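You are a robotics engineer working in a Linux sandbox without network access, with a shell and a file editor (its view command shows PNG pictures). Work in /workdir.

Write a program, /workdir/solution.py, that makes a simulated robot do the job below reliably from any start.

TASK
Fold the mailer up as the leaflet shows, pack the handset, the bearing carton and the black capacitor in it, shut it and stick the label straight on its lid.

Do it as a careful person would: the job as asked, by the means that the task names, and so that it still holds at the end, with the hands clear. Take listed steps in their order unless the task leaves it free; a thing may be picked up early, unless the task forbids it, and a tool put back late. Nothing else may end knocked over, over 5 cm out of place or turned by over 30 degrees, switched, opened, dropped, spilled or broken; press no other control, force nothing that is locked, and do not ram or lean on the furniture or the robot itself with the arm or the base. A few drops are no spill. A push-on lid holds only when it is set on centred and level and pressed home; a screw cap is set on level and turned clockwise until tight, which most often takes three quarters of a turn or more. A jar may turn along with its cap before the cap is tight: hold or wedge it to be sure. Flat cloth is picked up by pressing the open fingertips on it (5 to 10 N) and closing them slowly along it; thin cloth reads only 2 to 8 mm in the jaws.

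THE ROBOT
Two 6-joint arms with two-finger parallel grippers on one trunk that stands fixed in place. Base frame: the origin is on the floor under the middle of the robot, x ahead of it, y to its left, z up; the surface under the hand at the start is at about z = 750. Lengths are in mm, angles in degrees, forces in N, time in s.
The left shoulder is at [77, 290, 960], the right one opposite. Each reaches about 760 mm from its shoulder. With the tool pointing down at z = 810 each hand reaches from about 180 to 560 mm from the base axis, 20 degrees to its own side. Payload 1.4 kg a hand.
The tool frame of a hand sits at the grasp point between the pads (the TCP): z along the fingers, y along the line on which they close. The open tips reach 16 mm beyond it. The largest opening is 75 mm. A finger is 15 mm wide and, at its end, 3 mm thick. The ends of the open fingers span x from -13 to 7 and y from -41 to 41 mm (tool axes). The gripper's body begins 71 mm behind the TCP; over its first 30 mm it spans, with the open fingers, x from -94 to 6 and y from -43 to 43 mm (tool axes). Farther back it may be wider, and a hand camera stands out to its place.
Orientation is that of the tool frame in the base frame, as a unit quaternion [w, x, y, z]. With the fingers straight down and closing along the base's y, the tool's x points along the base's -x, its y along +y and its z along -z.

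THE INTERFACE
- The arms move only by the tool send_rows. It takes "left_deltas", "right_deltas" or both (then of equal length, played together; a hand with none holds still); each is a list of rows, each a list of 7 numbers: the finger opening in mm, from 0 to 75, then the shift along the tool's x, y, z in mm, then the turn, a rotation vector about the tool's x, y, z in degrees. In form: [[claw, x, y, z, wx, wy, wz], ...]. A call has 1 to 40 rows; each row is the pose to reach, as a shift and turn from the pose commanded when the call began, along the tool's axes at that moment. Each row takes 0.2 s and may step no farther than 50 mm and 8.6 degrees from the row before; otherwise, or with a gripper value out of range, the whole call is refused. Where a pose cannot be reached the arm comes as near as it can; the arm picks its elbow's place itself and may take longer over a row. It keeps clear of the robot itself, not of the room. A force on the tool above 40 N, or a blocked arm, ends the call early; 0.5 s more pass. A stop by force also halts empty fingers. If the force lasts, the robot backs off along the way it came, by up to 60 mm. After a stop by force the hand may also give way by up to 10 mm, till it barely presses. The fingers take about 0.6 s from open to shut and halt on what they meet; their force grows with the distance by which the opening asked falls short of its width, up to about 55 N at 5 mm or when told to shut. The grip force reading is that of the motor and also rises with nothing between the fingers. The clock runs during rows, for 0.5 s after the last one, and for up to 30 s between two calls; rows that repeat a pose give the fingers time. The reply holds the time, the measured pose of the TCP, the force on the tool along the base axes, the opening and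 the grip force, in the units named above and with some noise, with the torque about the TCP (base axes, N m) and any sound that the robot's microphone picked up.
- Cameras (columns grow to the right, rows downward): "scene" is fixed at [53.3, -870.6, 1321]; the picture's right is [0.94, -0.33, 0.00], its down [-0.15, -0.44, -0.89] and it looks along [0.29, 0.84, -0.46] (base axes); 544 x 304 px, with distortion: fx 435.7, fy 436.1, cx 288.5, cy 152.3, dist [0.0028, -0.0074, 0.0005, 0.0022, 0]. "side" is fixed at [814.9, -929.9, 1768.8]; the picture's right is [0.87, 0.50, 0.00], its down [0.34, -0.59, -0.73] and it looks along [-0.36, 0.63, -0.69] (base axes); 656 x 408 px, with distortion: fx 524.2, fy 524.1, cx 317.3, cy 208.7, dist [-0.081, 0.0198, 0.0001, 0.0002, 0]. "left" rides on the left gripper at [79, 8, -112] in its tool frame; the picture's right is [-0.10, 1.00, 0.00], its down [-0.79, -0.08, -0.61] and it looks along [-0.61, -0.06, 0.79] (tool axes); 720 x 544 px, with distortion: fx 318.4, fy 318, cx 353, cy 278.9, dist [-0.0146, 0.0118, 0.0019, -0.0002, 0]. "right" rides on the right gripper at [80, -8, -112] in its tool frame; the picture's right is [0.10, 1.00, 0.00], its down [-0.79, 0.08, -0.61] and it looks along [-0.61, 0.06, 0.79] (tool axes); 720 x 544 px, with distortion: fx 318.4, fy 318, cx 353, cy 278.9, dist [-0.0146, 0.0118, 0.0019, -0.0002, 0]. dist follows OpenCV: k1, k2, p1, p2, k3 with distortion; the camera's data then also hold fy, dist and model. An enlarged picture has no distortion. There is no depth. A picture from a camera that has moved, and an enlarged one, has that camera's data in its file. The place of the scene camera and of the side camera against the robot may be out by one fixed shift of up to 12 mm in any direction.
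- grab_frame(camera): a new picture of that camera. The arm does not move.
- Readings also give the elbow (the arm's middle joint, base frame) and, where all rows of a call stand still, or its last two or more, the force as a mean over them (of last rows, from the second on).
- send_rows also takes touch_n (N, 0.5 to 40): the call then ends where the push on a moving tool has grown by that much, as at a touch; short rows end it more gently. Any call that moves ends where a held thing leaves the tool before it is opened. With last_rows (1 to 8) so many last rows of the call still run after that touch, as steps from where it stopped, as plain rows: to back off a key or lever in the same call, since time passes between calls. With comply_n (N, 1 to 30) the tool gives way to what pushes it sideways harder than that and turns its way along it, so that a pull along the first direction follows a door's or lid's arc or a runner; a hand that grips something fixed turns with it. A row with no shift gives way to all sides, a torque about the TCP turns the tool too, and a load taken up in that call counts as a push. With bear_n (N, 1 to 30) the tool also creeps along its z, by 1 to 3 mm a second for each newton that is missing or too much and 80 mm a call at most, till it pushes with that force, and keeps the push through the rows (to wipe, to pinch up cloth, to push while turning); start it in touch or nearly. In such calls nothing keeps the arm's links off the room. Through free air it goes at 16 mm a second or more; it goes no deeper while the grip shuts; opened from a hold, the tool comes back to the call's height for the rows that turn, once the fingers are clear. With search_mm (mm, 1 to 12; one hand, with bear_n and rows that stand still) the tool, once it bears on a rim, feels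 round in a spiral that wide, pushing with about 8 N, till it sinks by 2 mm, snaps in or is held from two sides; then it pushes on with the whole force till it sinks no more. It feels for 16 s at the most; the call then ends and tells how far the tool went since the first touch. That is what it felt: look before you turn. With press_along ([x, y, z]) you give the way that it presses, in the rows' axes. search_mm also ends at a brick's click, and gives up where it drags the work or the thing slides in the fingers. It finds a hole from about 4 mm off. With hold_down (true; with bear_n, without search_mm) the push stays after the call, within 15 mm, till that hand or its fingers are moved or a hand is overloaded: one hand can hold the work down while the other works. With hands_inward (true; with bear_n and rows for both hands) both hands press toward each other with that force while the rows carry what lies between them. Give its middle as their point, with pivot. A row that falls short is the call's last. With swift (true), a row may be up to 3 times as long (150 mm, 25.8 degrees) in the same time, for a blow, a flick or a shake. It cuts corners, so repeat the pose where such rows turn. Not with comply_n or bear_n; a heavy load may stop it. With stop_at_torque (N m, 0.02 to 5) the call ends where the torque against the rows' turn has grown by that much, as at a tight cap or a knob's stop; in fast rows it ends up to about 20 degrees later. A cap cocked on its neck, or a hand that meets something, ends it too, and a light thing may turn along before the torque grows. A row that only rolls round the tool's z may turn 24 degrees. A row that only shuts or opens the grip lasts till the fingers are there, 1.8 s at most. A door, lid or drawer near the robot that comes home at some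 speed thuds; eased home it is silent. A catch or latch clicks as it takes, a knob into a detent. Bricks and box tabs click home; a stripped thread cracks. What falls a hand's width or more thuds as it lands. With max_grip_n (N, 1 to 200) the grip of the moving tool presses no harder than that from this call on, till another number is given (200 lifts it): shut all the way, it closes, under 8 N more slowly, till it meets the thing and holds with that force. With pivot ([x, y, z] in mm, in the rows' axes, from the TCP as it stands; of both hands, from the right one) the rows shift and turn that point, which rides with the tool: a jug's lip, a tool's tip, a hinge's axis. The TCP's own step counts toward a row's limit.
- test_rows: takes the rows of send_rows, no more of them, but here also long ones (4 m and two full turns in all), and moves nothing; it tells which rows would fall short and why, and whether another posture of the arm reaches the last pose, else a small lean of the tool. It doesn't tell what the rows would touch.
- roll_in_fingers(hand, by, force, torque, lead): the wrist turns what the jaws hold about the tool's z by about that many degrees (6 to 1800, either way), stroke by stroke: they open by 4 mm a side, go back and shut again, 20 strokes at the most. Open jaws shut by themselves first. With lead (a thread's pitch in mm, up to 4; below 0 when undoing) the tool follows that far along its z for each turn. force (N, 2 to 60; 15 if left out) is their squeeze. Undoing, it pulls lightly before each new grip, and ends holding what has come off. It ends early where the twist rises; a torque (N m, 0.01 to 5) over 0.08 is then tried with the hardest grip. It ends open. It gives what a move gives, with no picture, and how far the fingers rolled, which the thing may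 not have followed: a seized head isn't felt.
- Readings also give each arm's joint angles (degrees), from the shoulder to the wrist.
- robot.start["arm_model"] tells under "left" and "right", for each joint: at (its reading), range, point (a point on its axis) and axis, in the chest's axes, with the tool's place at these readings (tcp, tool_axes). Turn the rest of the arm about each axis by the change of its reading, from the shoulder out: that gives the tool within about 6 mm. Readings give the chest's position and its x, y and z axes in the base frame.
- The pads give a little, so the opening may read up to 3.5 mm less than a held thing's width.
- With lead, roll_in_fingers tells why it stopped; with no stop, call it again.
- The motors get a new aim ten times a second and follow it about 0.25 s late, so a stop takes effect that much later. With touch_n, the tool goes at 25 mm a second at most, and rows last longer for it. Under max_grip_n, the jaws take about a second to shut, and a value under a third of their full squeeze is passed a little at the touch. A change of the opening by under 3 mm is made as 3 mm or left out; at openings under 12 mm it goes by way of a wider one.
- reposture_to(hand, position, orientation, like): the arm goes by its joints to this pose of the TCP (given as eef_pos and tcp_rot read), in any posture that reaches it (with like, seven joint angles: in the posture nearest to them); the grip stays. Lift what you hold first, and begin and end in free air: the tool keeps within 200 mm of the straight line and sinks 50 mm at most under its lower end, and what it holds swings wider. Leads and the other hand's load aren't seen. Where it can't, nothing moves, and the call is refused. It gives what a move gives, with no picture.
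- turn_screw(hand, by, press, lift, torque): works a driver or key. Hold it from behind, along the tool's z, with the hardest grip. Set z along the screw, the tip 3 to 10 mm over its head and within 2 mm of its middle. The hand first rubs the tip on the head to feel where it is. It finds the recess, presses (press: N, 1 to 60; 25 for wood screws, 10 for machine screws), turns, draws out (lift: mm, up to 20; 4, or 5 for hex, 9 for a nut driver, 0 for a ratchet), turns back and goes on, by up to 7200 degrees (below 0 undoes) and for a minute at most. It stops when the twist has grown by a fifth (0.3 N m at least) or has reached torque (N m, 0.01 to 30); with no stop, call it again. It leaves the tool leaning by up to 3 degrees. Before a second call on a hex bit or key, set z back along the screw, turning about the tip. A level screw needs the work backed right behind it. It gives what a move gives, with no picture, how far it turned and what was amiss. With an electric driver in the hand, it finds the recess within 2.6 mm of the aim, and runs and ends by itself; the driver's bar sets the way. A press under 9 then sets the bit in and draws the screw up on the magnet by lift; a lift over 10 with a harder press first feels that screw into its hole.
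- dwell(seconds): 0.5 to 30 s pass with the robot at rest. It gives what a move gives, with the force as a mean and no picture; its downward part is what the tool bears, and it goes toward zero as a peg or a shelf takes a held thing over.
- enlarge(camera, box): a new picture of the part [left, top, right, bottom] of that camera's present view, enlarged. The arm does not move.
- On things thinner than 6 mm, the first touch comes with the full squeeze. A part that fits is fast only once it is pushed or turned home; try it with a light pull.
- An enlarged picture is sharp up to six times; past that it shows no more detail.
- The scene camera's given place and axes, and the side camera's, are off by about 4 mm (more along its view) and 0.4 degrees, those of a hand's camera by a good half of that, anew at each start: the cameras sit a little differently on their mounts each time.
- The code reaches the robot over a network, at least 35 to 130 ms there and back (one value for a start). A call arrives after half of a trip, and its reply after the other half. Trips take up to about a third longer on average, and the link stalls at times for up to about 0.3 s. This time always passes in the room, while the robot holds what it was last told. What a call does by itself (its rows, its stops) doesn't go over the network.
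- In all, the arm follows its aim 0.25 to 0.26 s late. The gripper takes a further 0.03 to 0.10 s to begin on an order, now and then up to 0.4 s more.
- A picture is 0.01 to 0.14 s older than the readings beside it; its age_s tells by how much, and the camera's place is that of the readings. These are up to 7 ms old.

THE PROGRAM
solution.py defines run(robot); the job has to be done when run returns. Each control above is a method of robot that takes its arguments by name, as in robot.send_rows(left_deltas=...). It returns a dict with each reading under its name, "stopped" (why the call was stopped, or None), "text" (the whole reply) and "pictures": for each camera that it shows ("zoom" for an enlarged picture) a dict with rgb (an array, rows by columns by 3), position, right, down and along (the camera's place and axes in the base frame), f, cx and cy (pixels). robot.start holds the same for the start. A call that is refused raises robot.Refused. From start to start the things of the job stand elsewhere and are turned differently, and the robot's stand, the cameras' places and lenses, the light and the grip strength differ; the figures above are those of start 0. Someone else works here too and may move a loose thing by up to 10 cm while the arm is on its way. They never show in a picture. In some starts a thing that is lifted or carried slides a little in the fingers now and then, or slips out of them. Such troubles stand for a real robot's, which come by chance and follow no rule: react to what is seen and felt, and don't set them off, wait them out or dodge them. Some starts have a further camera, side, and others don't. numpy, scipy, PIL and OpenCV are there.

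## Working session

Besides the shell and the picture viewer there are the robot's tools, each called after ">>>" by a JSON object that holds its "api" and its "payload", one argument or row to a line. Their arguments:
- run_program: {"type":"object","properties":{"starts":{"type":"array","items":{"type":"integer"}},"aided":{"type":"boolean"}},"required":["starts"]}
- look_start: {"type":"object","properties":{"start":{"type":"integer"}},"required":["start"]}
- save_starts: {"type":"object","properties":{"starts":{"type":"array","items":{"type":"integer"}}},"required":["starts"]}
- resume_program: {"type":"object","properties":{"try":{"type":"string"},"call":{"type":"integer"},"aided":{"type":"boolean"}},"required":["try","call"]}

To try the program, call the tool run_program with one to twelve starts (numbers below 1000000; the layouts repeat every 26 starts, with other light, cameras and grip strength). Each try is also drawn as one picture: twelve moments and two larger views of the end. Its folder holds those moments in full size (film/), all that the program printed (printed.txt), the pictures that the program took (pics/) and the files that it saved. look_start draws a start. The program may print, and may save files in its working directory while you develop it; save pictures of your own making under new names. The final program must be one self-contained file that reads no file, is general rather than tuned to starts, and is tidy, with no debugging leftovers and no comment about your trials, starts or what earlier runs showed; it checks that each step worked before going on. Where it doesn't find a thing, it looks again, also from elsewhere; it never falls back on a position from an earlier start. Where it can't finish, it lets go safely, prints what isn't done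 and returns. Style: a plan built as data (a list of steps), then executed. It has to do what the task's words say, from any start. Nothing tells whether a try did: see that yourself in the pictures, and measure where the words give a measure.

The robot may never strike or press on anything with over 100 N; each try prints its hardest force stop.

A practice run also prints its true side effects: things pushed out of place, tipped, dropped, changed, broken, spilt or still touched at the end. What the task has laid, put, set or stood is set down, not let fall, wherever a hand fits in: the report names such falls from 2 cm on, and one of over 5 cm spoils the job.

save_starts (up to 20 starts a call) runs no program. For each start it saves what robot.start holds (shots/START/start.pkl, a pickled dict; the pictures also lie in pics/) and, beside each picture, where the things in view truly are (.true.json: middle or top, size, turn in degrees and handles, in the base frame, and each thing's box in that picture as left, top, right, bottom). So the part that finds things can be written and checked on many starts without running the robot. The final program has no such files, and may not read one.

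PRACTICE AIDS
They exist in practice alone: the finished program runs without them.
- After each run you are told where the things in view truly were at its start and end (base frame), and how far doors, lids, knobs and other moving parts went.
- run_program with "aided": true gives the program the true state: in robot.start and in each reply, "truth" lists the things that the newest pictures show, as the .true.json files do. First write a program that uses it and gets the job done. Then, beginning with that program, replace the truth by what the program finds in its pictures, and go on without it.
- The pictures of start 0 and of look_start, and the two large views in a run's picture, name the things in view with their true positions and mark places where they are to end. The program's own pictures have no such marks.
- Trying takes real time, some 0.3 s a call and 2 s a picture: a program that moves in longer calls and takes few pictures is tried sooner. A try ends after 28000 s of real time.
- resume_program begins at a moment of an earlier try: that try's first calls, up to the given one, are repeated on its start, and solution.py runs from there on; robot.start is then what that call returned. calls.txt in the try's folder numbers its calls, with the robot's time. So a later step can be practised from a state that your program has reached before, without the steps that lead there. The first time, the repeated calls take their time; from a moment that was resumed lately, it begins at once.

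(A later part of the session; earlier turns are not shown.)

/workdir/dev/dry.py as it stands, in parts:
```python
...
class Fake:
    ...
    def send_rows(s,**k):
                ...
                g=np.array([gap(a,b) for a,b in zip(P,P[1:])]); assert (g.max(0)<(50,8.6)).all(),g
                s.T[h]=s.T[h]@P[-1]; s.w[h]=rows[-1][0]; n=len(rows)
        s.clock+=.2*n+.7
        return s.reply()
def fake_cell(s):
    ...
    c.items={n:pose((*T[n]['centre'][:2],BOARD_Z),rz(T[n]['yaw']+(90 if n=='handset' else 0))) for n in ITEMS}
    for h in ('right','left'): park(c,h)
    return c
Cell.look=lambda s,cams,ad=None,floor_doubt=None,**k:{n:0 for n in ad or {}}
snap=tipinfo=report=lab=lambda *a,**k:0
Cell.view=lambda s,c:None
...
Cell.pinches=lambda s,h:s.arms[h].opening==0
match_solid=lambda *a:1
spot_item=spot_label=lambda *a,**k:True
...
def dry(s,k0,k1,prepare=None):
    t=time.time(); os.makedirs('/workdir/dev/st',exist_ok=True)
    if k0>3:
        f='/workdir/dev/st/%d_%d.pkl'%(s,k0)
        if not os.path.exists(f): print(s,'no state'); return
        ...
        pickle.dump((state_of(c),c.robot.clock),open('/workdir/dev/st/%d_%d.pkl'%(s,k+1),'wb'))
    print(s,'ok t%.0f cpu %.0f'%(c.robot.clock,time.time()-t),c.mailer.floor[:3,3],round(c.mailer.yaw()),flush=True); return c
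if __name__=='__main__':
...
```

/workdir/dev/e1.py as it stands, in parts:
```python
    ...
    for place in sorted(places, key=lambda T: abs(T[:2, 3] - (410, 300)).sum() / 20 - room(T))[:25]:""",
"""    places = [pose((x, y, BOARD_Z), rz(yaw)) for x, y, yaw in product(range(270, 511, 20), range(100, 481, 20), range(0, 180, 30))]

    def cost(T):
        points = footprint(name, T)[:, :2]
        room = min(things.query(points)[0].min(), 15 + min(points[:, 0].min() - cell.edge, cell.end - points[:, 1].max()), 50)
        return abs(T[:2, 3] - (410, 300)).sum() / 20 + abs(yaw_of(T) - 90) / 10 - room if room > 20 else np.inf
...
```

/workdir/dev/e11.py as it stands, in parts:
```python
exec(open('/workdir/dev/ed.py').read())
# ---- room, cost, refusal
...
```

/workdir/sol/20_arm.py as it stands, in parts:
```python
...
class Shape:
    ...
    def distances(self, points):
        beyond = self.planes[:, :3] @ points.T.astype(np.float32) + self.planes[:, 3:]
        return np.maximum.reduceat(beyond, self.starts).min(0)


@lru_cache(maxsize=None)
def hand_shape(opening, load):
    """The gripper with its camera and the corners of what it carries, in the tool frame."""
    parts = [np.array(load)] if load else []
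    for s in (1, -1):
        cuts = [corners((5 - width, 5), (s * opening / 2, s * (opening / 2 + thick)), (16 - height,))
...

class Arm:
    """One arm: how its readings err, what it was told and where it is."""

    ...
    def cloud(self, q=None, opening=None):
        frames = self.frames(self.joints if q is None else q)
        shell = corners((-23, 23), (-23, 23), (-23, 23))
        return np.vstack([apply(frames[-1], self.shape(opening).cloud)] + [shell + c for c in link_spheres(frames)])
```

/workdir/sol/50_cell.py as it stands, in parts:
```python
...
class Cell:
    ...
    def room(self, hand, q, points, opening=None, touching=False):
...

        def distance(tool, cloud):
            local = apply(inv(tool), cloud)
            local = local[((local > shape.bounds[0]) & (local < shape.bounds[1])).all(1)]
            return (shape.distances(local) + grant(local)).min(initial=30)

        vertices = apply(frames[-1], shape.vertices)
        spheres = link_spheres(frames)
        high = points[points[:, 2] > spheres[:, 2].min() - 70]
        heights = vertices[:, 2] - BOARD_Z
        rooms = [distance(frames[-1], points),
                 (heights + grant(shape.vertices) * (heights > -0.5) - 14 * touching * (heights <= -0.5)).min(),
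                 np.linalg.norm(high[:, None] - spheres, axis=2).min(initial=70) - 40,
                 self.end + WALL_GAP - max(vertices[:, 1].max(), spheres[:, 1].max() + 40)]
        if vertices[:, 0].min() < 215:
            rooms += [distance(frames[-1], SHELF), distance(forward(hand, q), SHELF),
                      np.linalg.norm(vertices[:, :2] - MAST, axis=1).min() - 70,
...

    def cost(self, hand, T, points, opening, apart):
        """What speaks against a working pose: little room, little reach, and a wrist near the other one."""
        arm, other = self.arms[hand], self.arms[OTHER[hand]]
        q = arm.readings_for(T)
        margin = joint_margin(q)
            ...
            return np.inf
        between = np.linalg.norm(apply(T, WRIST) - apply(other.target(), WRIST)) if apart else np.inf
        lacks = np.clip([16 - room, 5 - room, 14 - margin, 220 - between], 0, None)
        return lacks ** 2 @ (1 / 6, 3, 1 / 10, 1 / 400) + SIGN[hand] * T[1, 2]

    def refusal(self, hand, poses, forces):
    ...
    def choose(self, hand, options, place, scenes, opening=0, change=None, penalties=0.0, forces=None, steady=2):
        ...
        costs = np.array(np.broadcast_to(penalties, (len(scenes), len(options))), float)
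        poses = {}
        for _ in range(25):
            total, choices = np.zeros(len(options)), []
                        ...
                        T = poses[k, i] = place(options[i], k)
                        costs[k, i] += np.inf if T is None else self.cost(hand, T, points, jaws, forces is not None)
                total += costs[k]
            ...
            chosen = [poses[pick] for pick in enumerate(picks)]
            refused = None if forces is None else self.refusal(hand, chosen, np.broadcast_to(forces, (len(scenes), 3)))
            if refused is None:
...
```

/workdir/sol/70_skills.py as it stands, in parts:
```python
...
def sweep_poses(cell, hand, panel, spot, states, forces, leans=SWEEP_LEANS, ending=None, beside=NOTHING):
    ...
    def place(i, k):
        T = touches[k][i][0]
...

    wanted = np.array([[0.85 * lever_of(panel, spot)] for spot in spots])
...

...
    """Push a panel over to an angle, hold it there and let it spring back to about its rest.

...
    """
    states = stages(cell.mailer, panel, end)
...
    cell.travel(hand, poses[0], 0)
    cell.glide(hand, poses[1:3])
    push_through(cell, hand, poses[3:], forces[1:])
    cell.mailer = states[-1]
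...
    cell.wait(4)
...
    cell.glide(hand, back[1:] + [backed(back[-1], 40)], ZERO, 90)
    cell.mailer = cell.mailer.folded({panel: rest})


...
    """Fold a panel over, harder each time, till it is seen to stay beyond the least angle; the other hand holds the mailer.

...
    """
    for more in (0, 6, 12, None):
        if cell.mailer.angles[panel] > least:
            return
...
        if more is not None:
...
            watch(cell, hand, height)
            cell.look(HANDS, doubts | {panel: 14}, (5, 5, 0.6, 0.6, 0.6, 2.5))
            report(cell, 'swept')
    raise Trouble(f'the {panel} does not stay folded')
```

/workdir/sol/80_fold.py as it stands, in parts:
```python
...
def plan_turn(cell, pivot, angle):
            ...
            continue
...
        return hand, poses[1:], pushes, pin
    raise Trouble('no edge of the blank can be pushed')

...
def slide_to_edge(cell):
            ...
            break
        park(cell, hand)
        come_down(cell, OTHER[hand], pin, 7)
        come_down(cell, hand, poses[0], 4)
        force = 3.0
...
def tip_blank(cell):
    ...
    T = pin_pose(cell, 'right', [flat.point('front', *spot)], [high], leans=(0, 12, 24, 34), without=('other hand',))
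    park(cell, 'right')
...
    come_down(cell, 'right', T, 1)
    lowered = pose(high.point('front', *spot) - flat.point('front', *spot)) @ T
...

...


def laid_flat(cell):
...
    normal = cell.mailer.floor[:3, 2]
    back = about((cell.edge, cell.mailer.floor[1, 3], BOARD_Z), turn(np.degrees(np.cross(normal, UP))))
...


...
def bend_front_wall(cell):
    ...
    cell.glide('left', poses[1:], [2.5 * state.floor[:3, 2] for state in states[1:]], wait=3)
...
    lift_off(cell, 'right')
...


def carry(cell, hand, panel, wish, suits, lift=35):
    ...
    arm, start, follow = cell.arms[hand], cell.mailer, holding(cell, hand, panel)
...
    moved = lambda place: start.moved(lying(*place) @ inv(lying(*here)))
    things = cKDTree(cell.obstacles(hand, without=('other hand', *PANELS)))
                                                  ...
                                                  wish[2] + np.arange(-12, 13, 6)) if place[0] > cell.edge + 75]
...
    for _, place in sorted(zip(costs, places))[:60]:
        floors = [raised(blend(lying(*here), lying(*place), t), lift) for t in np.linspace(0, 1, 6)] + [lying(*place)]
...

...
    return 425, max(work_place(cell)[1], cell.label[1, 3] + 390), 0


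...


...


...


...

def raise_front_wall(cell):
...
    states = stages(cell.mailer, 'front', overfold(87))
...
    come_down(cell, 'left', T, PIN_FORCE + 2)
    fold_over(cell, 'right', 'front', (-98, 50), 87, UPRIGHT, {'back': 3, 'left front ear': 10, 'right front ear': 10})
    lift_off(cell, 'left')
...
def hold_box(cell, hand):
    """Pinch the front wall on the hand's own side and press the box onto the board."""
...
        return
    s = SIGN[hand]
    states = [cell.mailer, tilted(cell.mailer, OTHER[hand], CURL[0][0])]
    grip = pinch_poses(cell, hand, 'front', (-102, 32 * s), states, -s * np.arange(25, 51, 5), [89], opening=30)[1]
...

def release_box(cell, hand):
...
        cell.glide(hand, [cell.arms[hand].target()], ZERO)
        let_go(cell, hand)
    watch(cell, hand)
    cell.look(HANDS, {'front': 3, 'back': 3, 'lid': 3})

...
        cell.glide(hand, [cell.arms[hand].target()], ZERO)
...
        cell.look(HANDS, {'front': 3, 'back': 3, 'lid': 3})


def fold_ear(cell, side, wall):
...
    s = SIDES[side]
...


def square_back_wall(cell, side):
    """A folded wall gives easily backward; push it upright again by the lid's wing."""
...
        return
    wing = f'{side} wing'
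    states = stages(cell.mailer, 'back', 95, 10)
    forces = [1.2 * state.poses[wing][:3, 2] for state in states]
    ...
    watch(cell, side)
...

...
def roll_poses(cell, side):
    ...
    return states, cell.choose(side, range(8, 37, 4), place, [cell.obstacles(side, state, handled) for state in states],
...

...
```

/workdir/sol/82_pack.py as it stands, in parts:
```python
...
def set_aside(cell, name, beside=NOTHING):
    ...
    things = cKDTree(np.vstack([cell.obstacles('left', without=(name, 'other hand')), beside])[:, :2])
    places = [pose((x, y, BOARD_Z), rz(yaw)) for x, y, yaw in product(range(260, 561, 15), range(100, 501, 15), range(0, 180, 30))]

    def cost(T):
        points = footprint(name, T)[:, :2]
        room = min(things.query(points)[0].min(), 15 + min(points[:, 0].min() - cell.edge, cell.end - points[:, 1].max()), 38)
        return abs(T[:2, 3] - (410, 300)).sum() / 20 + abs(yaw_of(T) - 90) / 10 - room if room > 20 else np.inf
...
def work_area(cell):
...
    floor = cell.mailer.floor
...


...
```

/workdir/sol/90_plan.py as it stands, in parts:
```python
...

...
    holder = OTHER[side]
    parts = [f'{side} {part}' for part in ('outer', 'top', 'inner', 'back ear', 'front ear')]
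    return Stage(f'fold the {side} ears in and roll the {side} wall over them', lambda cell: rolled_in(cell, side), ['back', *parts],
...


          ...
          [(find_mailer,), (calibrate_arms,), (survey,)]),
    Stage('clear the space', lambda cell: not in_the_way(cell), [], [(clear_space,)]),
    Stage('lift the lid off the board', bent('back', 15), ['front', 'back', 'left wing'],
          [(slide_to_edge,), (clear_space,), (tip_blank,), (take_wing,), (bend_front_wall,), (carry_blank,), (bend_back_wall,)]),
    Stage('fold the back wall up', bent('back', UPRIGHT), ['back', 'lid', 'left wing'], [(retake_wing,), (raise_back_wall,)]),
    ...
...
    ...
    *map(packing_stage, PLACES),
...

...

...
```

```bash
cd /workdir && cat > dev/e12.py <<'E'
exec(open('/workdir/dev/ed.py').read())
# front wall: first bend
sub('''    """The tipped blank with its floor back on the board."""
    normal = cell.mailer.floor[:3, 2]
    back = about((cell.edge, cell.mailer.floor[1, 3], BOARD_Z), turn(np.degrees(np.cross(normal, UP))))
    return cell.mailer.moved(back).level()
''','''    """The tipped blank with its floor back on the board, clear of the robot's stand."""
    normal = cell.mailer.floor[:3, 2]
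    back = about((cell.edge, cell.mailer.floor[1, 3], BOARD_Z), turn(np.degrees(np.cross(normal, UP))))
    return cell.mailer.moved(drawn_in(cell) @ back).level()
''')
sub('''def laid_flat(cell):''','''def drawn_in(cell):
    return pose((max(0, 250 - cell.edge), 0, 0))


def laid_flat(cell):''')
sub('''    cell.glide('left', poses[:0:-1], ZERO, 90)
    lift_off(cell, 'right')
    cell.mailer = states[1]
''','''    cell.glide('left', poses[:1:-1], ZERO, 90)
    lift_off(cell, 'right')
    cell.glide('left', poses[1:2])
    cell.mailer = states[1].folded({'front': sprung_back(FIRST_BEND)})
''')
sub('''def raise_front_wall(cell):
    states = stages(cell.mailer, 'front', overfold(87))
    T = pin_pose(cell, 'left', floor_points(cell, (26, 35)), states, (14, 20, 26, 34), (0, 1, 1))
    come_down(cell, 'left', T, PIN_FORCE + 2)
    fold_over(cell, 'right', 'front', (-98, -50), 87,''','''def raise_front_wall(cell):
    """Hold the floor down and push the wall over in line with that finger, so that the blank does not turn."""
    states = stages(cell.mailer, 'front', overfold(87))
    T = pin_pose(cell, 'left', floor_points(cell, (26, 76), (30, 76), (22, 76)), states, (45, 51, 57), (0, 2, 1))
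    come_down(cell, 'left', T, PIN_FORCE + 2)
    fold_over(cell, 'right', 'front', (-98, 50), 87,''')
# sweeps
sub('''        T = touches[k][i][0]
        return T if k > 1 else backed(pose(-8 * states[k].poses[panel][:3, 2]) @ T, 40 * (k == 0))
''','''        T = touches[k][i][0]
        T = T if k > 1 else backed(pose(-8 * states[k].poses[panel][:3, 2]) @ T, 40 * (k == 0))
        return T if apply(T, FINGER_ENDS)[:, 2].min() > BOARD_Z + 4 else None
''')
s=open('/workdir/sol/70_skills.py').read()
s=s[:s.index('def sweep(cell')]+'''def sweep(cell, hand, panel, spot, end, rest, leans):
    """Push a panel over to an angle, hold it there and let it spring back to about its rest.

    Given two spots, the fingertips slide from the first to the second on the way, and return at the second.
    """
    states = stages(cell.mailer, panel, end)
    spots = np.linspace(*np.broadcast_to(spot, (2, 2)), len(states))
    forces = push_forces(states, panel, spots[-1])
    poses = sweep_poses(cell, hand, panel, spots, states, forces, leans)
    cell.travel(hand, poses[0], 0)
    cell.glide(hand, poses[1:3])
    push_through(cell, hand, poses[3:], forces[1:])
    cell.mailer = states[-1]
    snap(cell, 'pushed', ()); tipinfo(cell, hand)
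    cell.wait(4)
    before = states[0].folded({panel: states[0].angles[panel] - 12})
    back = [pose(state.point(panel, *spots[-1]) - state.point(panel, *there)) @ T
            for T, state, there in zip(poses[1:], [before, *states], [spots[0], *spots]) if state.angles[panel] > rest - 38][::-1]
    cell.glide(hand, back[1:] + [backed(back[-1], 40)], ZERO, 90)
    cell.mailer = cell.mailer.folded({panel: rest})


def fold_over(cell, hand, panel, spot, wanted, least, doubts, leans=SWEEP_LEANS, height=30):
    """Fold a panel over, harder each time, till it is seen to stay beyond the least angle; the other hand holds the mailer.

    doubts names other creases that may move.
    """
    for more in (0, 6, 12, None):
        if cell.mailer.angles[panel] > least:
            return
        if cell.mailer.angles['back'] < UPRIGHT - 8:
            raise Trouble('the back wall has sunk')
        if more is not None:
            sweep(cell, hand, panel, spot, overfold(wanted) + more, wanted, leans)
            watch(cell, hand, height)
            cell.look(HANDS, doubts | {panel: 14}, (5, 5, 0.6, 0.6, 0.6, 2.5))
            report(cell, 'swept')
    raise Trouble(f'the {panel} does not stay folded')
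'''
open('/workdir/sol/70_skills.py','w').write(s)
sub('''    ear = f'{side} {wall} ear'
    spot = (69 if wall == 'back' else -73, 120 * SIDES[side])
    least = 83 if cell.mailer.angles[f'{OTHER[side]} inner'] > 45 else 77
    fold_over(cell, side, ear, spot, 88, UPRIGHT, {'back': 3, 'front': 2}, {'back': least} if wall == 'back' else {})
''','''    """Fold an ear in; on a back ear the fingertips rub downward, which keeps its wall upright."""
    s = SIDES[side]
    spot, doubt = ([(88, 124 * s), (73, 124 * s)], 10) if wall == 'back' else ((-73, 120 * s), 3)
    fold_over(cell, side, f'{side} {wall} ear', spot, 88, UPRIGHT, {'back': doubt, 'front': 2})
''')
sub('''by the lid's wing."""
    wing = f'{side} wing'
''','''by the lid's wing."""
    if cell.mailer.angles['back'] > 81:
        return
    wing = f'{side} wing'
''')
sub("cell.look(HANDS, {'back': 6, 'lid': 5, wing: 8})","cell.look(HANDS, {'back': 10, 'lid': 5, wing: 8})")
# slide and tip
sub('''        return hand, poses[1:], pushes, pin_pose(cell, OTHER[hand], [pivot], without=('other hand',))
''','''        pin = pin_pose(cell, OTHER[hand], [pivot], toward=(0, -SIGN[hand], 3), without=('other hand',), beside=swept_by(cell, hand, poses))
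        return hand, poses[1:], pushes, pin
''')
sub('''        come_down(cell, OTHER[hand], pin, 7)
''','''        park(cell, hand)
        come_down(cell, OTHER[hand], pin, 7)
''')
sub('''    cell.travel('left', cell.vantage('left', high.point('lid', 130, 60), 280, heading=-70, lean=40, mailer=tipped(cell, 30)))
''','''    park(cell, 'right')
    cell.travel('left', cell.vantage('left', high.point('lid', 130, 60), 280, heading=-70, lean=40, mailer=tipped(cell, 30),
                                     beside=swept_by(cell, 'right', [T, raised(T, 25)])))
''')
sub("[opening for _, opening, _ in ROLL] + [10], forces=ZERO)","[opening for _, opening, _ in ROLL] + [10], forces=[ZERO] * len(ROLL) + [-20 * UP])")
# places
sub('''def box_place(cell):
    """Where the box is finished: far enough from the label's feeder for the right hand to get under its flap."""
    return 425, max(work_place(cell)[1], cell.label[1, 3] + 390), 0
''','''def place_off_feeder(cell):
    """Far enough from the label's feeder for the right hand to get under the right flap."""
    return 425, max(work_place(cell)[1], cell.label[1, 3] + 390), 0


def packing_place(cell):
    return 425, min(work_place(cell)[1], 0), 0


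def off_place(place, wish):
    return abs(np.subtract(place, wish)) @ (1, 0.5, 2)


def place_of(mailer):
    return *mailer.floor[:2, 3], mailer.yaw()
''')
sub("    here = (*start.floor[:2, 3], start.yaw())\n","    here = place_of(start)\n")
sub('''    costs = [abs(np.subtract(place, wish)) @ (1, 0.4, 1) + 3 * max(0, 30 - room(lying(*place))) + 20 * (place != here)
             for place in places]
''','''    costs = [off_place(place, wish) + 3 * max(0, 30 - room(lying(*place))) + 15 * (place != here) for place in places]
''')
sub('''def shift_box(cell):
    """Draw the held box to where it is finished."""
    cell.glide('left', [cell.arms['left'].target()], ZERO)
    carry(cell, 'left', 'front', box_place(cell), lambda place: place[1] > cell.label[1, 3] + 380, 4)
    cell.glide('left', [cell.arms['left'].target()], -PIN_FORCE * UP)
    watch(cell, 'right')
    cell.look(HANDS, {'front': 3, 'back': 3, 'lid': 3})
''','''def shift_box(cell, hand, place):
    """Draw the held box to a place, unless it is about there."""
    wish = place(cell)
    if off_place(place_of(cell.mailer), wish) > 20 or place_of(cell.mailer)[1] < wish[1] - 12:
        cell.glide(hand, [cell.arms[hand].target()], ZERO)
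        carry(cell, hand, 'front', wish, lambda found: found[1] > wish[1] - 12, 4)
        cell.glide(hand, [cell.arms[hand].target()], -PIN_FORCE * UP)
        watch(cell, OTHER[hand])
        cell.look(HANDS, {'front': 3, 'back': 3, 'lid': 3})
''')
sub('''    s = SIGN[hand]
    states = [cell.mailer, tilted(''','''    if cell.pinches(hand):
        return
    s = SIGN[hand]
    states = [cell.mailer, tilted(''')
sub('''    """Where the blank is to be folded, and where the open lid would hinder the hand from picking."""
    x, y, _ = box_place(cell)
    return np.vstack([Mailer(lying(*work_place(cell))).cloud(), block_cloud((x - 30, x + 160), (y, y + 195), (BOARD_Z, BOARD_Z), 12)])
''','''    """Where the blank is to be tipped and folded, and where the open lid would hinder the hand from picking."""
    floor = cell.mailer.floor
    if not ready_to_tip(cell, floor):
        floor = lying(cell.edge + 97, floor[1, 3], -11)
    x, y, _ = packing_place(cell)
    floors = (floor, drawn_in(cell) @ pose((12, 6, 0)) @ floor, lying(*work_place(cell)))
    return np.vstack([Mailer(T).cloud() for T in floors] + [block_cloud((x - 30, x + 160), (y, y + 195), (BOARD_Z, BOARD_Z), 12)])
''')
sub("product(range(270, 511, 20), range(100, 481, 20), range(0, 180, 30))","product(range(260, 561, 15), range(100, 501, 15), range(0, 180, 30))")
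sub("cell.end - points[:, 1].max()), 50)","cell.end - points[:, 1].max()), 38)")
sub('''def side_stage(side, before, after):
    holder = OTHER[side]
    parts = [f'{side} {part}' for part in ('outer', 'top', 'inner', 'back ear', 'front ear')]
    return Stage(f'fold the {side} ears in and roll the {side} wall over them', lambda cell: rolled_in(cell, side), ['back', *parts],
                 [(hold_box, holder), *before, (fold_ear, side, 'back'), (fold_ear, side, 'front'), *after,
                  (roll_side, side), (release_box, holder)])
''','''def side_stage(side, place):
    holder = OTHER[side]
    parts = [f'{side} {part}' for part in ('outer', 'top', 'inner', 'back ear', 'front ear')]
    return Stage(f'fold the {side} ears in and roll the {side} wall over them', lambda cell: rolled_in(cell, side), ['back', *parts],
                 [(hold_box, holder), (shift_box, holder, place), (square_back_wall, side), (fold_ear, side, 'back'),
                  (fold_ear, side, 'front'), (square_back_wall, side), (roll_side, side)])
''')
sub('''    Stage('clear the space', lambda cell: not in_the_way(cell), [], [(clear_space,)]),
    Stage('lift the lid off the board', bent('back', 15), ['front', 'back', 'left wing'],
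          [(slide_to_edge,), (tip_blank,),''','''    Stage('clear the space', lambda cell: not in_the_way(cell), [], [(clear_space,)]),
    Stage('lift the lid off the board', bent('back', 15), ['front', 'back', 'left wing'],
          [(slide_to_edge,), (clear_space,), (tip_blank,),''')
sub('''    side_stage('left', [], [(square_back_wall, 'left')]),
    side_stage('right', [(shift_box,)], []),
''','''    side_stage('left', work_place),
    Stage('let the box go', lambda cell: not cell.pinches('right'), [], [(release_box, 'right')]),
    side_stage('right', place_off_feeder),
    Stage('draw the box to where it is packed', lambda cell: off_place(place_of(cell.mailer), packing_place(cell)) < 60, [],
          [(hold_box, 'left'), (shift_box, 'left', packing_place), (release_box, 'left')]),
''')
sub('''def release_box(cell, hand):
    cell.glide(hand, [cell.arms[hand].target()], ZERO)
    let_go(cell, hand)
''','''def release_box(cell, hand):
    if cell.pinches(hand):
        cell.glide(hand, [cell.arms[hand].target()], ZERO)
        let_go(cell, hand)
''')
sub("ATTEMPTS = 4","ATTEMPTS = 5")
E
python3 dev/e12.py && sed -i "s/action.__name__,' '.join(args),/action.__name__,' '.join(getattr(a,'__name__',a) for a in args),/" dev/harness.py && sed -i 's/^refind_block=lambda v,size,T:(T,1)/refind_block=lambda v,size,T,*a:(T,1)/' dev/dry.py && python3 - <<'E'
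exec(open('/workdir/dev/dry.py').read().split("if __name__")[0])
print('; '.join('%d %s %s'%(k,f[0],' '.join(getattr(a,'__name__',a) for a in f[2:])) for k,f in enumerate(FLAT)))
E
cat sol/86_label.py
```

```text
0 find_mailer ; 1 calibrate_arms ; 2 survey ; 3 clear_space ; 4 slide_to_edge ; 5 clear_space ; 6 tip_blank ; 7 take_wing ; 8 bend_front_wall ; 9 carry_blank ; 10 bend_back_wall ; 11 retake_wing ; 12 raise_back_wall ; 13 raise_front_wall ; 14 hold_box right; 15 shift_box right work_place; 16 square_back_wall left; 17 fold_ear left back; 18 fold_ear left front; 19 square_back_wall left; 20 roll_side left; 21 release_box right; 22 hold_box left; 23 shift_box left place_off_feeder; 24 square_back_wall right; 25 fold_ear right back; 26 fold_ear right front; 27 square_back_wall right; 28 roll_side right; 29 hold_box left; 30 shift_box left packing_place; 31 release_box left; 32 park right; 33 put_in bearing carton; 34 slide_over bearing carton; 35 park right; 36 put_in black capacitor; 37 slide_over black capacitor; 38 park right; 39 put_in handset; 40 slide_over handset; 41 look_at_box ; 42 hold_lid left left wing; 43 fold_flap right tuck; 44 fold_flap right right wing; 45 release_lid left; 46 hold_lid right tuck; 47 fold_flap left left wing; 48 release_lid right; 49 shut_lid ; 50 press_lid ; 51 peel_label ; 52 lay_label ; 53 stick_label ; 54 smooth_label ; 55 shut_lid ; 56 press_lid 
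# ---------------------------------------------------------------------------- the label

LABEL_ON_LID = (173.5, -19)
LABEL_BEND = np.array([-LABEL / 6, 0, 0])      # the label bends up here, about where it leaves its feeder
LABEL_TAIL = LABEL / 2 - LABEL_BEND[0]
LABEL_PRESS = 7
PEEL = ((15, 8), (20, 16), (20, 24), (15, 34), (5, 48), (0, 85))      # curl and lift


def label_place(cell):
    """Where the label is to lie, turned as on its feeder."""
    return pose(cell.mailer.point('lid', *LABEL_ON_LID, -CARD / 2), rz(cell.mailer.yaw()))


def corner_grip(pitch, flip, heading, x=-33, y=-35):
    """The tool on the label's near right corner, which is bent up by a pitch, in the label's frame."""
    return about(LABEL_BEND, ry(pitch)) @ at((x, y, 0), rz(heading) @ [[0, 0, 1], [flip, 0, 0], [0, flip, 0]])


def peeling(label, curl, lift):
    """The frame of the pinched corner, curled up toward the label's middle and lifted."""
    return label @ pose((lift / 4, lift / 8, lift)) @ about((0, -LABEL / 6, 0), rx(-curl))


def laying(place, slope):
    """The label's frame while its far edge is on its place and the rest still slopes."""
    return place @ pose((LABEL_TAIL * (1 - np.cos(np.radians(slope))), 0, LABEL_TAIL * np.sin(np.radians(slope))))


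def label_outline(place, slope, pitch, sag):
    """The corners of a label that is being laid; its left side sags."""
    points = []
    for y, less in ((-LABEL / 2, 0), (LABEL / 2, sag)):
        bend = laying(place, slope - less)
        points += [apply(place, (LABEL / 2, y, 0)), apply(bend, LABEL_BEND + (0, y, 0)),
                   apply(bend @ about(LABEL_BEND, ry(pitch)), (-LABEL / 2, y, 0))]
    return np.array(points)


def plan_labelling(cell):
    """The grip that serves both to peel the label and to lay it."""
    grips = list(product((34, 40, 48, 56), (1, -1), range(0, 76, 15)))
    place = label_place(cell)
    frames = [pose(shift) @ cell.label for shift in ((-30, 0, -12), (0, 0, -10), ZERO)]
    frames += [peeling(cell.label, *stage) for stage in ((30, 8), *PEEL[1::2])] + [raised(laying(place, 55), 14), place]
    scenes = [cell.obstacles('right', without=('other hand', 'label'))] * len(frames)
    poses = cell.choose('right', grips, lambda grip, k: frames[k] @ corner_grip(*grip), scenes, [30] * 3 + [0] * (len(frames) - 4) + [10],
                        penalties=np.array([abs(pitch - 40) / 4 + abs(heading - 30) / 10 for pitch, _, heading in grips]))
    return min(grips, key=lambda grip: gap(place @ corner_grip(*grip), poses[-1])[1])


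def peel_label(cell):
    """Pinch the label's overhanging corner and peel it off the feeder; where it holds, the corner is curled more."""
    find_label(cell)
    chosen = plan_labelling(cell)
    place, grip = label_place(cell), corner_grip(*chosen)
    over = [pose((0, 30, height)) @ place @ grip for height in (0, 60, 120)]
    cell.travel('left', cell.vantage('left', place[:3, 3] + 25 * UP, 290, cell.mailer.yaw() - 100, 32, beside=swept_by(cell, 'right', over)))
    cell.travel('right', pose((-30, 0, -12)) @ cell.label @ grip, 30)
    cell.settle('right', 2, 1)
    cell.glide('right', [raised(cell.label @ grip, -10), cell.label @ grip], speed=40)
    cell.grip('right', 0, PINCH_FORCE, 1.0)
    for curl, lift in PEEL:
        for more in (0, 15, -25, 15):
            insist(cell, 'right', peeling(cell.label, curl + more, lift) @ grip, ZERO, 30 + lift / 3)
            tipinfo(cell, 'right')
            if cell.miss('right')[2] < 11:
                break
        else:
            raise Trouble('the label does not come off')
    cell.label_grip = chosen
    cell.look(['left'], {'lid': 2}, (8, 8, 0.3, 0.2, 0.2, 3))


def label_offset(cell, hand, slope, pitch):
    """How far from its place the label's far edge lies on the lid, as a shift and turn in the label's frame."""
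    place, views = label_place(cell), [cell.view(hand)]
    offset = lambda p: pose((p[0], p[1], 0), rz(p[2]))
    match = lambda p: match_solid(views, 'white', label_outline(place @ offset(p), slope, pitch, p[3] * (slope > 0)))
    guess = max(product(range(-15, 16, 5), range(-15, 16, 5), range(-18, 19, 6), (0,)), key=match)
    found, value = climb(lambda p: match(p) - 0.0004 * p[3] ** 2, guess, (3, 3, 3, 3), 5)
    print('   label', found, value)
    if value < 0.4:
        raise Trouble('the label is not on the lid')
    return offset(found)


def lay_label(cell):
    """Set the label's far edge on the lid, slide it to its place by sight and let the rest down."""
    if cell.label_grip is None:
        return
    grip, pitch = corner_grip(*cell.label_grip), cell.label_grip[0]
    place = label_place(cell) @ pose((-4, 0, 0))
    insist(cell, 'right', raised(laying(place, 55), 20) @ grip, ZERO, 90)
    cell.settle('right')
    for slope in (55, 40, 28):
        insist(cell, 'right', laying(place, slope) @ grip, None, 40)
    for _ in range(4):
        insist(cell, 'right', laying(place, 18) @ grip, None, 30)
        cell.settle('right')
        offset = label_offset(cell, 'left', 18, pitch)
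        place = place @ inv(offset)
        report(cell)
        if np.less(gap(offset, np.eye(4)), (1.5, 1)).all():
            break
    insist(cell, 'right', laying(place, 0) @ grip, None, 25, wait=0.4)


def press_spots(cell, spots, last_force=0):
    """Press the label on at these spots with the left fingertips; with a last force they stay on the last one."""
    points = apply(label_place(cell), np.c_[spots, np.zeros(len(spots))])
    rotations = leaning(cell, (0, 15, 30, 42))
    poses = cell.choose('left', rotations, lambda R, k: standing(points[k], R), [cell.obstacles('left')] * len(points),
                        penalties=np.array([10 * (1 + R[2, 2]) for R in rotations]), forces=-LABEL_PRESS * UP)
    cell.travel('left', raised(poses[0], 30), 0)
    for T in poses:
        cell.glide('left', [raised(T, 16), raised(T, 3)], ZERO, 70)
        cell.glide('left', [T, T], [ZERO, -(last_force if last_force and T is poses[-1] else LABEL_PRESS) * UP], 40, wait=0.2)
        tipinfo(cell, 'left')
        if T is not poses[-1] or not last_force:
            lift_off(cell, 'left', 16)


def stick_label(cell):
    """Press the label's far part on and hold it down while the fingers come off its glue."""
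    if cell.label_grip is not None:
        press_spots(cell, [(33, 0), (33, 33), (33, -33), (0, 33), (0, 0), (2, -24)], 12)
        cell.grip('right', 10)
        insist(cell, 'right', backed(cell.arms['right'].target(), 48), ZERO, 25)
        cell.label_grip = None
        snap(cell, 'released', ('side',))
        lift_off(cell, 'left', 16)


def smooth_label(cell):
    """Press the label's near part on, and see that it lies on the lid."""
    watch(cell, 'right')
    press_spots(cell, [(-33, 0), (-33, -33), (-33, 33)])
    watch(cell, 'left')
    cell.look(HANDS, {'lid': 4})
    label_offset(cell, 'left', 0, 0)
    cell.labelled = True
```

```bash
cd /workdir && python3 - <<'E'
s=open('dev/dry.py').read()
s=s.replace("""s.w[h]=rows[-1][0]; n=len(rows)""","""n=len(rows)
                s.w[h]=rows[-1][0] or (1.5 if k.get('max_grip_n',0)>=15 or s.w[h]==1.5 else 0)""")
s=s.replace("Cell.pinches=lambda s,h:s.arms[h].opening==0\n","")
s=s.replace("Cell.look=lambda s,cams,ad=None,floor_doubt=None,**k:{n:0 for n in ad or {}}\n","""SEED=int(os.environ.get('SEED',0)); RNG=np.random.default_rng(SEED)
def look(s,cams,ad=None,floor_doubt=FLAT_ON_BOARD):
    if not SEED: return
    import inspect
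    who=inspect.stack()[1].function; m=s.mailer; N=RNG.normal
    if who=='approach': return
    amp={'look_at_flat_blank':(2.5,1),'raise_back_wall':(5,2.5),'raise_front_wall':(3,1.5),'roll_side':(2,1),'shift_box':(2.5,1.5),'release_box':(2,1),'carry_blank':(3,1.5)}.get(who,(.7,.3))
    d=N(0,amp[0],2); a=N(0,amp[1])
    if who=='raise_back_wall': d+=(7,0); a+=3.5
    m=m.moved(pose((*d,0))@about(m.floor[:3,3],rz(a)))
    if who=='tip_blank': m=m.moved(about((s.edge,0,BOARD_Z),ry(N(0,2))))
    if who=='carry_blank': m=m.folded({'front':36+N(0,1.5)})
    if who=='raise_back_wall': m=m.folded({'back':86+N(0,2),'lid':abs(4+N(0,2)),'left wing':abs(N(8,6))})
    if who=='fold_over':
        p=[n for n in ad if ad[n]==14][0]; m=m.folded({p:m.angles[p]+N(-1.5,2)})
        if p=='left back ear': m=m.folded({'back':m.angles['back']-abs(N(0,6))})
    s.mailer=m
Cell.look=look
""")
s=s.replace("    for h in ('right','left'): park(c,h)\n","""    if SEED:
        f=sorted(glob.glob('/workdir/runs/07[67]_start*/ck03.pkl')); A=pickle.load(open(f[RNG.integers(len(f))],'rb'))['state']['arms']
        for h in HANDS: c.arms[h].errors=A[h]['errors']
        c.mailer=c.mailer.moved(pose((*RNG.normal(0,4,2),0))); c.edge+=RNG.normal(0,3); c.end-=RNG.uniform(0,25)
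    for h in ('right','left'): park(c,h)
""")
s=s.replace("    t=time.time(); os.makedirs","    global RNG; RNG=np.random.default_rng([SEED,s,k0])\n    t=time.time(); os.makedirs")
s=s.replace("'/workdir/dev/st/%d_","'/workdir/dev/st/'+str(SEED)+'s%d_").replace("f='/workdir/dev/st/'+str(SEED)+'s%d_%d.pkl'%(s,k0)","f='/workdir/dev/st/'+str(SEED)+'s%d_%d.pkl'%(s,k0)")
s=s.replace("'ok t%.0f cpu %.0f'%(c.robot.clock,time.time()-t)","'ok t%.0f cpu %.0f refusals %d'%(c.robot.clock,time.time()-t,c.robot.refusals)")
open('dev/dry.py','w').write(s)
E
cat > dev/dryall.sh <<'E'
# dryall.sh seed first last
export OMP_NUM_THREADS=1 SEED=$1
python3 /workdir/dev/dry.py $2 $3 $(seq 0 2 25) > /workdir/dev/dryA.txt 2>&1 &
python3 /workdir/dev/dry.py $2 $3 $(seq 1 2 25) > /workdir/dev/dryB.txt 2>&1
wait; cat /workdir/dev/dryA.txt /workdir/dev/dryB.txt | cut -c1-260
E
rm -f dev/st/*; bash dev/dryall.sh 1 3 14
```

```text
0 ok t177 cpu 31 refusals 0 [432.5 -50.6 762.8] 9
    aside black capacitor True [346. 245.] [410. 430.] 90
2 FAILED 13 raise_front_wall falls short: row 3 (other arm) ['raise_front_wall', 'fold_over', 'sweep', 'push_through', 'glide', 'drive'] [432.8  54.7] 6
4 ok t177 cpu 29 refusals 1 [437.1   6.1 762.8] 1
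6 FAILED 13 raise_front_wall falls short: row 1 (other arm) ['raise_front_wall', 'fold_over', 'sweep', 'push_through', 'glide', 'drive'] [435.6  51. ] 2
    aside handset True [471. 241.] [470. 295.] 90
    aside bearing carton True [366. 227.] [545. 295.] 90
8 ok t223 cpu 34 refusals 0 [450.3  -1.4 762.8] 3
    aside bearing carton True [353. 157.] [365. 280.] 90
    aside black capacitor True [438. 197.] [530. 265.] 90
10 ok t245 cpu 37 refusals 0 [430.6 -52.1 762.8] 2
    aside handset True [482. 153.] [380. 235.] 30
    aside black capacitor True [294.  61.] [485. 235.] 90
12 FAILED 13 raise_front_wall the right hand has no room for its work ['raise_front_wall', 'fold_over', 'sweep', 'sweep_poses', 'choose', 'choose'] [440.2 -55.7] 3
    aside handset True [478. 259.] [530. 310.] 90
14 ok t198 cpu 30 refusals 0 [442.6   6.  762.8] 11
    aside bearing carton True [475. 218.] [395. 280.] 120
16 ok t200 cpu 32 refusals 0 [449.7   6.8 762.8] 4
    aside handset True [479. 260.] [410. 325.] 90
18 ok t199 cpu 29 refusals 1 [447.7  -7.3 762.8] 3
    aside handset True [462. 212.] [410. 235.] 0
20 ok t201 cpu 33 refusals 0 [434.8 -72.2 762.8] 1
    aside bearing carton True [465. 266.] [410. 295.] 90
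22 FAILED 13 raise_front_wall falls short: row 1 (other arm) ['raise_front_wall', 'fold_over', 'sweep', 'push_through', 'glide', 'drive'] [456.1  -3.3] 0
24 FAILED 7 take_wing the left hand has no room for its work ['take_wing', 'pinch_poses', 'choose', 'choose'] [449.4  13.7] -11
    aside handset True [478. 202.] [485. 295.] 90
1 ok t197 cpu 31 refusals 0 [446.1   7.  762.8] 3
3 ok t182 cpu 31 refusals 0 [434.3  -8.3 762.8] 3
    aside bearing carton True [278. 113.] [470. 295.] 90
5 ok t194 cpu 33 refusals 0 [434.4 -17.9 762.8] 8
    aside handset True [429. 160.] [320. 265.] 90
7 ok t204 cpu 33 refusals 0 [432.6 -39.3 762.8] -6
9 FAILED 13 raise_front_wall the right hand has no room for its work ['raise_front_wall', 'fold_over', 'sweep', 'sweep_poses', 'choose', 'choose'] [436.6  -4.3] 3
    aside handset True [429. 310.] [470. 355.] 90
11 ok t201 cpu 29 refusals 0 [442.8  49.6 762.8] 6
    aside handset True [440. 227.] [410. 295.] 90
    aside black capacitor True [284. 148.] [485. 295.] 90
13 ok t218 cpu 34 refusals 0 [440.1   5.1 762.8] 5
15 FAILED 13 raise_front_wall falls short: row 1 (other arm) ['raise_front_wall', 'fold_over', 'sweep', 'push_through', 'glide', 'drive'] [438.9 -11.4] 1
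    aside bearing carton True [259. 199.] [350. 295.] 90
    aside black capacitor True [472. 187.] [515. 295.] 90
    aside handset True [431. 287.] [440. 310.] 90
17 FAILED 13 raise_front_wall falls short: row 5 (other arm) ['raise_front_wall', 'fold_over', 'sweep', 'push_through', 'glide', 'drive'] [438.1  -6.4] 3
    aside handset True [433. 202.] [350. 265.] 90
19 ok t196 cpu 31 refusals 0 [438.8 -29.6 762.8] 7
    aside black capacitor True [472. 244.] [410. 295.] 90
21 ok t199 cpu 31 refusals 1 [446.9  -0.9 762.8] 6
23 ok t213 cpu 31 refusals 0 [437.1   8.8 762.8] 4
    aside black capacitor True [337. 230.] [425. 295.] 90
25 ok t197 cpu 29 refusals 0 [440.6   8.9 762.8] 2
```

```bash
cd /workdir && OMP_NUM_THREADS=1 python3 - <<'E'
exec(open('/workdir/dev/pr3.py').read().split("if __name__")[0])
layout,P=pickle.load(open('/workdir/dev/sph9.pkl','rb'))
X=np.array([(x,sg*y,z,r) for (l,kind),(x,y,z,r) in zip(layout,P) for sg in ((1,-1) if kind else (0,))]); L=np.array([l if l<6 or sg>0 else 7 for l,kind in layout for sg in ((1,-1) if kind else (0,))])
m,J,W=ev(X,L,.3)
use=(W[K==1].sum((0,1))+W[K==1].sum((0,2)))
for l,x,u in zip(L,X,use): print(l,x.round(),round(u))
print('boundary',np.percentile(m[K==1],[0,2,10,25,50,75,90,98,100]),'free',np.percentile(m[K==0],[0,.5,1,2]))
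E
head -30 sol/10_geometry.py
```

```text
3180 687
1 [  1.   0. 254.  49.] 3
2 [90.  0. 68. 26.] 0
2 [158.   0.  64.  11.] 0
2 [182.   0.  59.  24.] 7
2 [260.   0.  58.  37.] 84
3 [ 10.   0. -51.  27.] 57
3 [ 55.   0. -85.  23.] 123
3 [ 91.  15. -53.  13.] 34
3 [ 91. -15. -53.  13.] 147
3 [  96.   17. -100.    8.] 99
3 [  96.  -17. -100.    8.] 199
4 [ -4.   0. -28.  19.] 72
5 [-95.  46. -66.   6.] 48
5 [-95. -46. -66.   6.] 59
5 [-60.  50. -79.   6.] 21
5 [-60. -50. -79.   6.] 43
5 [ -7.  57. -67.   5.] 13
5 [ -7. -57. -67.   5.] 45
5 [  37.    0. -115.    8.] 55
5 [  96.    0. -119.    9.] 90
6 [-62.  26. -31.   5.] 24
7 [-62. -26. -31.   5.] 39
6 [-26.  13. -37.   4.] 14
7 [-26. -13. -37.   4.] 20
6 [ -6.  19. -21.   4.] 11
7 [ -6. -19. -21.   4.] 20
6 [-5. 13. 14.  6.] 12
7 [ -5. -13.  14.   6.] 35
boundary [-15.4  -9.1  -4.6  -1.6   1.4   4.9   9.6  18.   29.9] free [-55.3 -32.6 -24.  -11.6]
"""Fold the mailer, pack it, shut it and label it.

The arms are first calibrated against the flat blank. Every crease is then folded well past
its place, so that it springs back to where it belongs and no hand has to hold it there.
Lengths are in mm, angles in degrees, forces in N; a pose is a 4 x 4 matrix in the base frame.
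"""
import re
from collections import namedtuple
from contextlib import suppress
from functools import lru_cache
from itertools import product

import cv2
import numpy as np
from scipy.ndimage import map_coordinates
from scipy.optimize import least_squares
from scipy.spatial import ConvexHull, cKDTree
from scipy.spatial.transform import Rotation


class Trouble(Exception):
    """A step did not work."""


class OutOfReach(Trouble):
    """The robot would not make a move."""


class Slip(Trouble):
    """A move ended because what was between the fingers gave way or left them."""
```

```bash
cd /workdir && cat > dev/e13.py <<'E'
exec(open('/workdir/dev/ed.py').read())
sub('''        return np.maximum.reduceat(beyond, self.starts).min(0)
''','''        return np.maximum.reduceat(beyond, self.starts).min(0)

    def clearance(self, T, points, grant=lambda local: 0):
        """How far the shape, at a pose, is from the nearest point, up to 30 mm."""
        local = apply(inv(T), points)
        local = local[((local > self.bounds[0]) & (local < self.bounds[1])).all(1)]
        return (self.distances(local) + grant(local)).min(initial=30)
''')
sub('''class Arm:
''','''def link_clearance(spheres, points):
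    near = points[((points > spheres.min(0) - 70) & (points < spheres.max(0) + 70)).all(1)]
    return np.linalg.norm(near[:, None] - spheres, axis=2).min(initial=70) - 40


def arm_cloud(frames, shape):
    shell = corners((-23, 23), (-23, 23), (-23, 23))
    return np.vstack([apply(frames[-1], shape.cloud)] + [shell + centre for centre in link_spheres(frames)])


class Arm:
''')
sub('''        frames = self.frames(self.joints if q is None else q)
        shell = corners((-23, 23), (-23, 23), (-23, 23))
        return np.vstack([apply(frames[-1], self.shape(opening).cloud)] + [shell + c for c in link_spheres(frames)])
''','''        return arm_cloud(self.frames(self.joints if q is None else q), self.shape(opening))

    def sent_cloud(self):
        """Points on the arm where it is commanded to be: that is what the robot keeps the other arm clear of."""
        return arm_cloud(link_frames(self.hand, self.goal + self.lead), self.shape())
''')
sub('''        def distance(tool, cloud):
            local = apply(inv(tool), cloud)
            local = local[((local > shape.bounds[0]) & (local < shape.bounds[1])).all(1)]
            return (shape.distances(local) + grant(local)).min(initial=30)

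''','')
sub('''        high = points[points[:, 2] > spheres[:, 2].min() - 70]
''','')
sub('''        rooms = [distance(frames[-1], points),
''','''        rooms = [shape.clearance(frames[-1], points, grant), link_clearance(spheres, points),
''')
sub('''                 np.linalg.norm(high[:, None] - spheres, axis=2).min(initial=70) - 40,
''','')
sub("[distance(frames[-1], SHELF), distance(forward(hand, q), SHELF),","[shape.clearance(frames[-1], SHELF), shape.clearance(forward(hand, q), SHELF),")
sub('''    def cost(self, hand, T, points, opening, apart):
        """What speaks against a working pose: little room, little reach, and a wrist near the other one."""
        arm, other = self.arms[hand], self.arms[OTHER[hand]]
''','''    def cost(self, hand, T, points, opening, force, other):
        """What speaks against a working pose: little room, little reach, and a command near the other arm's."""
        arm = self.arms[hand]
''')
sub('''        between = np.linalg.norm(apply(T, WRIST) - apply(other.target(), WRIST)) if apart else np.inf
        lacks = np.clip([16 - room, 5 - room, 14 - margin, 220 - between], 0, None)
        return lacks ** 2 @ (1 / 6, 3, 1 / 10, 1 / 400) + SIGN[hand] * T[1, 2]
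''','''        sent = link_frames(hand, q + arm.lead_for(T, force) if force.any() else q)
        between = min(arm.shape(opening).clearance(sent[-1], other), link_clearance(link_spheres(sent), other))
        lacks = np.clip([16 - room, 5 - room, 14 - margin, 16 - between], 0, None)
        return lacks ** 2 @ (1 / 6, 3, 1 / 10, 1 / 12) + SIGN[hand] * T[1, 2]
''')
sub('''        poses = {}
        for _ in range(25):''','''        other = NOTHING if forces is None else self.arms[OTHER[hand]].sent_cloud()
        pushes = np.broadcast_to(ZERO if forces is None else forces, (len(scenes), 3))
        poses = {}
        for _ in range(25):''')
sub("self.cost(hand, T, points, jaws, forces is not None)","self.cost(hand, T, points, jaws, pushes[k], other)")
sub("self.refusal(hand, chosen, np.broadcast_to(forces, (len(scenes), 3)))","self.refusal(hand, chosen, pushes)")
E
python3 dev/e13.py
cat > dev/f6.py <<'E'
exec(open('/workdir/dev/f3.py').read())
def saved(s,k,seed=1):
    c=Cell.__new__(Cell); st,clock=pickle.load(open('/workdir/dev/st/%ds%d_%d.pkl'%(seed,s,k),'rb')); restore(c,st); c.robot=Fake(start(s))
    c.robot.T={h:a.command for h,a in c.arms.items()}; c.robot.w={h:a.width for h,a in c.arms.items()}; return c
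if __name__=='__main__':
  for s in map(int,sys.argv[1:]):
    c=saved(s,13); states=stages(c.mailer,'front',overfold(87)); a=c.arms['left']; print(s,c.mailer.floor[:3,3],c.mailer.yaw(),c.mailer.angles['back'],c.mailer.angles['front'])
    later=thinned(np.vstack([c.obstacles('left',st) for st in states]))
    for p in ((26,76),(26,82),(26,95),(26,110)):
        R=[]
        for r in leaning(c,(34,45,51,57,63),15):
            T=standing(floor_points(c,p)[0],r); q=a.readings_for(T)
            if joint_margin(q)>8 and joint_margin(q+a.lead_for(T,-18*UP))>4:
                rm=c.room('left',q,later,0,True)
                if rm>3: R.append((rm,T,apply(inv(c.mailer.floor),apply(forward('left',q+a.lead_for(T,-18*UP)),WRIST))))
        R.sort(key=lambda r:-r[0]); print(p,' | '.join('%s r%.0f %s'%(describe(T),rm,w.round()) for rm,T,w in R[:7]))
E
OMP_NUM_THREADS=1 python3 dev/f6.py 2 12 9
```

```text
2 [432.8  54.7 762.8] 6.32603187152497 86.70882008673408 35.784520197032876
(26, 76) h-54 l34 s135 r8 [-29. 206. 101.] | h-54 l34 s-45 r8 [-53. 137. 130.] | h-69 l45 s-30 r8 [-38. 176. 120.] | h-69 l45 s-45 r6 [-49. 178. 116.] | h-84 l34 s180 r6 [ 12. 215.  92.] | h-54 l34 s-30 r5 [-41. 135. 133.] | h-54 l34 s120 r5 [-18. 202. 104.]
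(26, 82) h-54 l34 s135 r10 [-29. 211. 101.] | h-54 l34 s-30 r8 [-41. 141. 134.] | h-69 l45 s-30 r8 [-38. 181. 121.] | h-54 l34 s-45 r8 [-53. 142. 131.] | h-84 l34 s180 r8 [ 13. 221.  93.] | h-54 l34 s120 r7 [-18. 208. 104.] | h-69 l34 s165 r7 [-15. 219.  96.]
(26, 95) h-54 l34 s135 r12 [-28. 223. 102.] | h-54 l51 s75 r11 [-22. 234.  92.] | h-54 l51 s90 r11 [-25. 240.  83.] | h-54 l34 s-30 r10 [-42. 153. 135.] | h-54 l34 s120 r10 [-17. 220. 106.] | h-54 l34 s150 r10 [-40. 224. 100.] | h-54 l57 s75 r10 [-29. 244.  79.]
(26, 110) h-54 l51 s60 r13 [-22. 241. 101.] | h-54 l51 s75 r13 [-22. 248.  93.] | h-39 l45 s60 r13 [-45. 220. 112.] | h-39 l51 s60 r13 [-57. 230. 102.] | h-54 l51 s90 r13 [-25. 254.  84.] | h-39 l45 s75 r12 [-48. 228. 105.] | h-54 l34 s-30 r12 [-42. 167. 136.]
12 [440.2 -55.7 762.8] 2.7933306982643336 87.78099607756208 32.27133953847521
(26, 76) h-42 l34 s-45 r5 [-71. 125. 118.] | h-72 l51 s-45 r4 [-65. 201.  94.] | h-42 l34 s120 r4 [-61. 201.  94.] | h-42 l34 s-30 r4 [-60. 126. 121.] | h-57 l45 s-15 r4 [-59. 171. 110.]
(26, 82) h-57 l57 s75 r6 [-43. 240.  65.] | h-72 l51 s-45 r6 [-65. 206.  94.] | h-57 l57 s90 r6 [-45. 246.  56.] | h-87 l34 s165 r5 [ 12. 226.  82.] | h-42 l34 s120 r5 [-62. 207.  94.] | h-42 l34 s-30 r5 [-60. 132. 122.] | h-42 l34 s-45 r5 [-71. 131. 119.]
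(26, 95) h-57 l57 s75 r10 [-42. 252.  67.] | h-57 l51 s75 r10 [-35. 242.  80.] | h-57 l51 s90 r10 [-38. 248.  71.] | h-57 l45 s-30 r10 [-70. 187. 110.] | h-72 l34 s150 r10 [-15. 237.  87.] | h-57 l57 s90 r9 [-45. 258.  58.] | h-57 l45 s105 r9 [-36. 244.  78.]
(26, 110) h-57 l45 s105 r13 [-36. 257.  80.] | h-42 l51 s60 r13 [-68. 238.  91.] | h-42 l45 s75 r12 [-59. 236.  94.] | h-72 l34 s150 r12 [-15. 251.  89.] | h-57 l34 s135 r12 [-40. 244.  93.] | h-57 l51 s75 r12 [-35. 255.  81.] | h-87 l34 s150 r12 [ 25. 248.  87.]
9 [436.6  -4.3 762.8] 2.5227077243607803 86.33375938140924 31.45470369971793
(26, 76) h-57 l34 s135 r8 [-38. 201.  95.] | h-72 l45 s-30 r7 [-47. 171. 113.] | h-72 l45 s-45 r6 [-59. 174. 110.] | h-87 l34 s180 r6 [  3. 210.  87.] | h-57 l34 s-45 r5 [-62. 132. 124.] | h-42 l34 s-45 r5 [-72. 115. 124.] | h-42 l34 s120 r4 [-60. 189. 100.]
(26, 82) h-57 l34 s135 r9 [-38. 207.  96.] | h-72 l45 s-30 r8 [-47. 177. 114.] | h-57 l34 s150 r8 [-50. 208.  93.] | h-57 l34 s-45 r8 [-62. 137. 125.] | h-87 l34 s180 r7 [  3. 215.  87.] | h-57 l34 s120 r7 [-27. 203.  99.] | h-72 l34 s165 r7 [-25. 214.  90.]
(26, 95) h-57 l34 s135 r13 [-38. 219.  97.] | h-57 l51 s75 r11 [-33. 229.  86.] | h-57 l34 s120 r11 [-27. 215. 100.] | h-72 l45 s-30 r11 [-47. 189. 115.] | h-57 l34 s150 r10 [-49. 220.  95.] | h-57 l57 s75 r10 [-40. 240.  73.] | h-57 l45 s-30 r10 [-71. 176. 116.]
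(26, 110) h-57 l51 s75 r13 [-32. 243.  87.] | h-57 l45 s105 r13 [-33. 245.  85.] | h-57 l34 s120 r13 [-26. 229. 101.] | h-57 l45 s-30 r13 [-71. 190. 118.] | h-57 l51 s90 r13 [-35. 250.  78.] | h-72 l34 s150 r13 [-11. 239.  94.] | h-72 l45 s-30 r13 [-47. 203. 117.]
```

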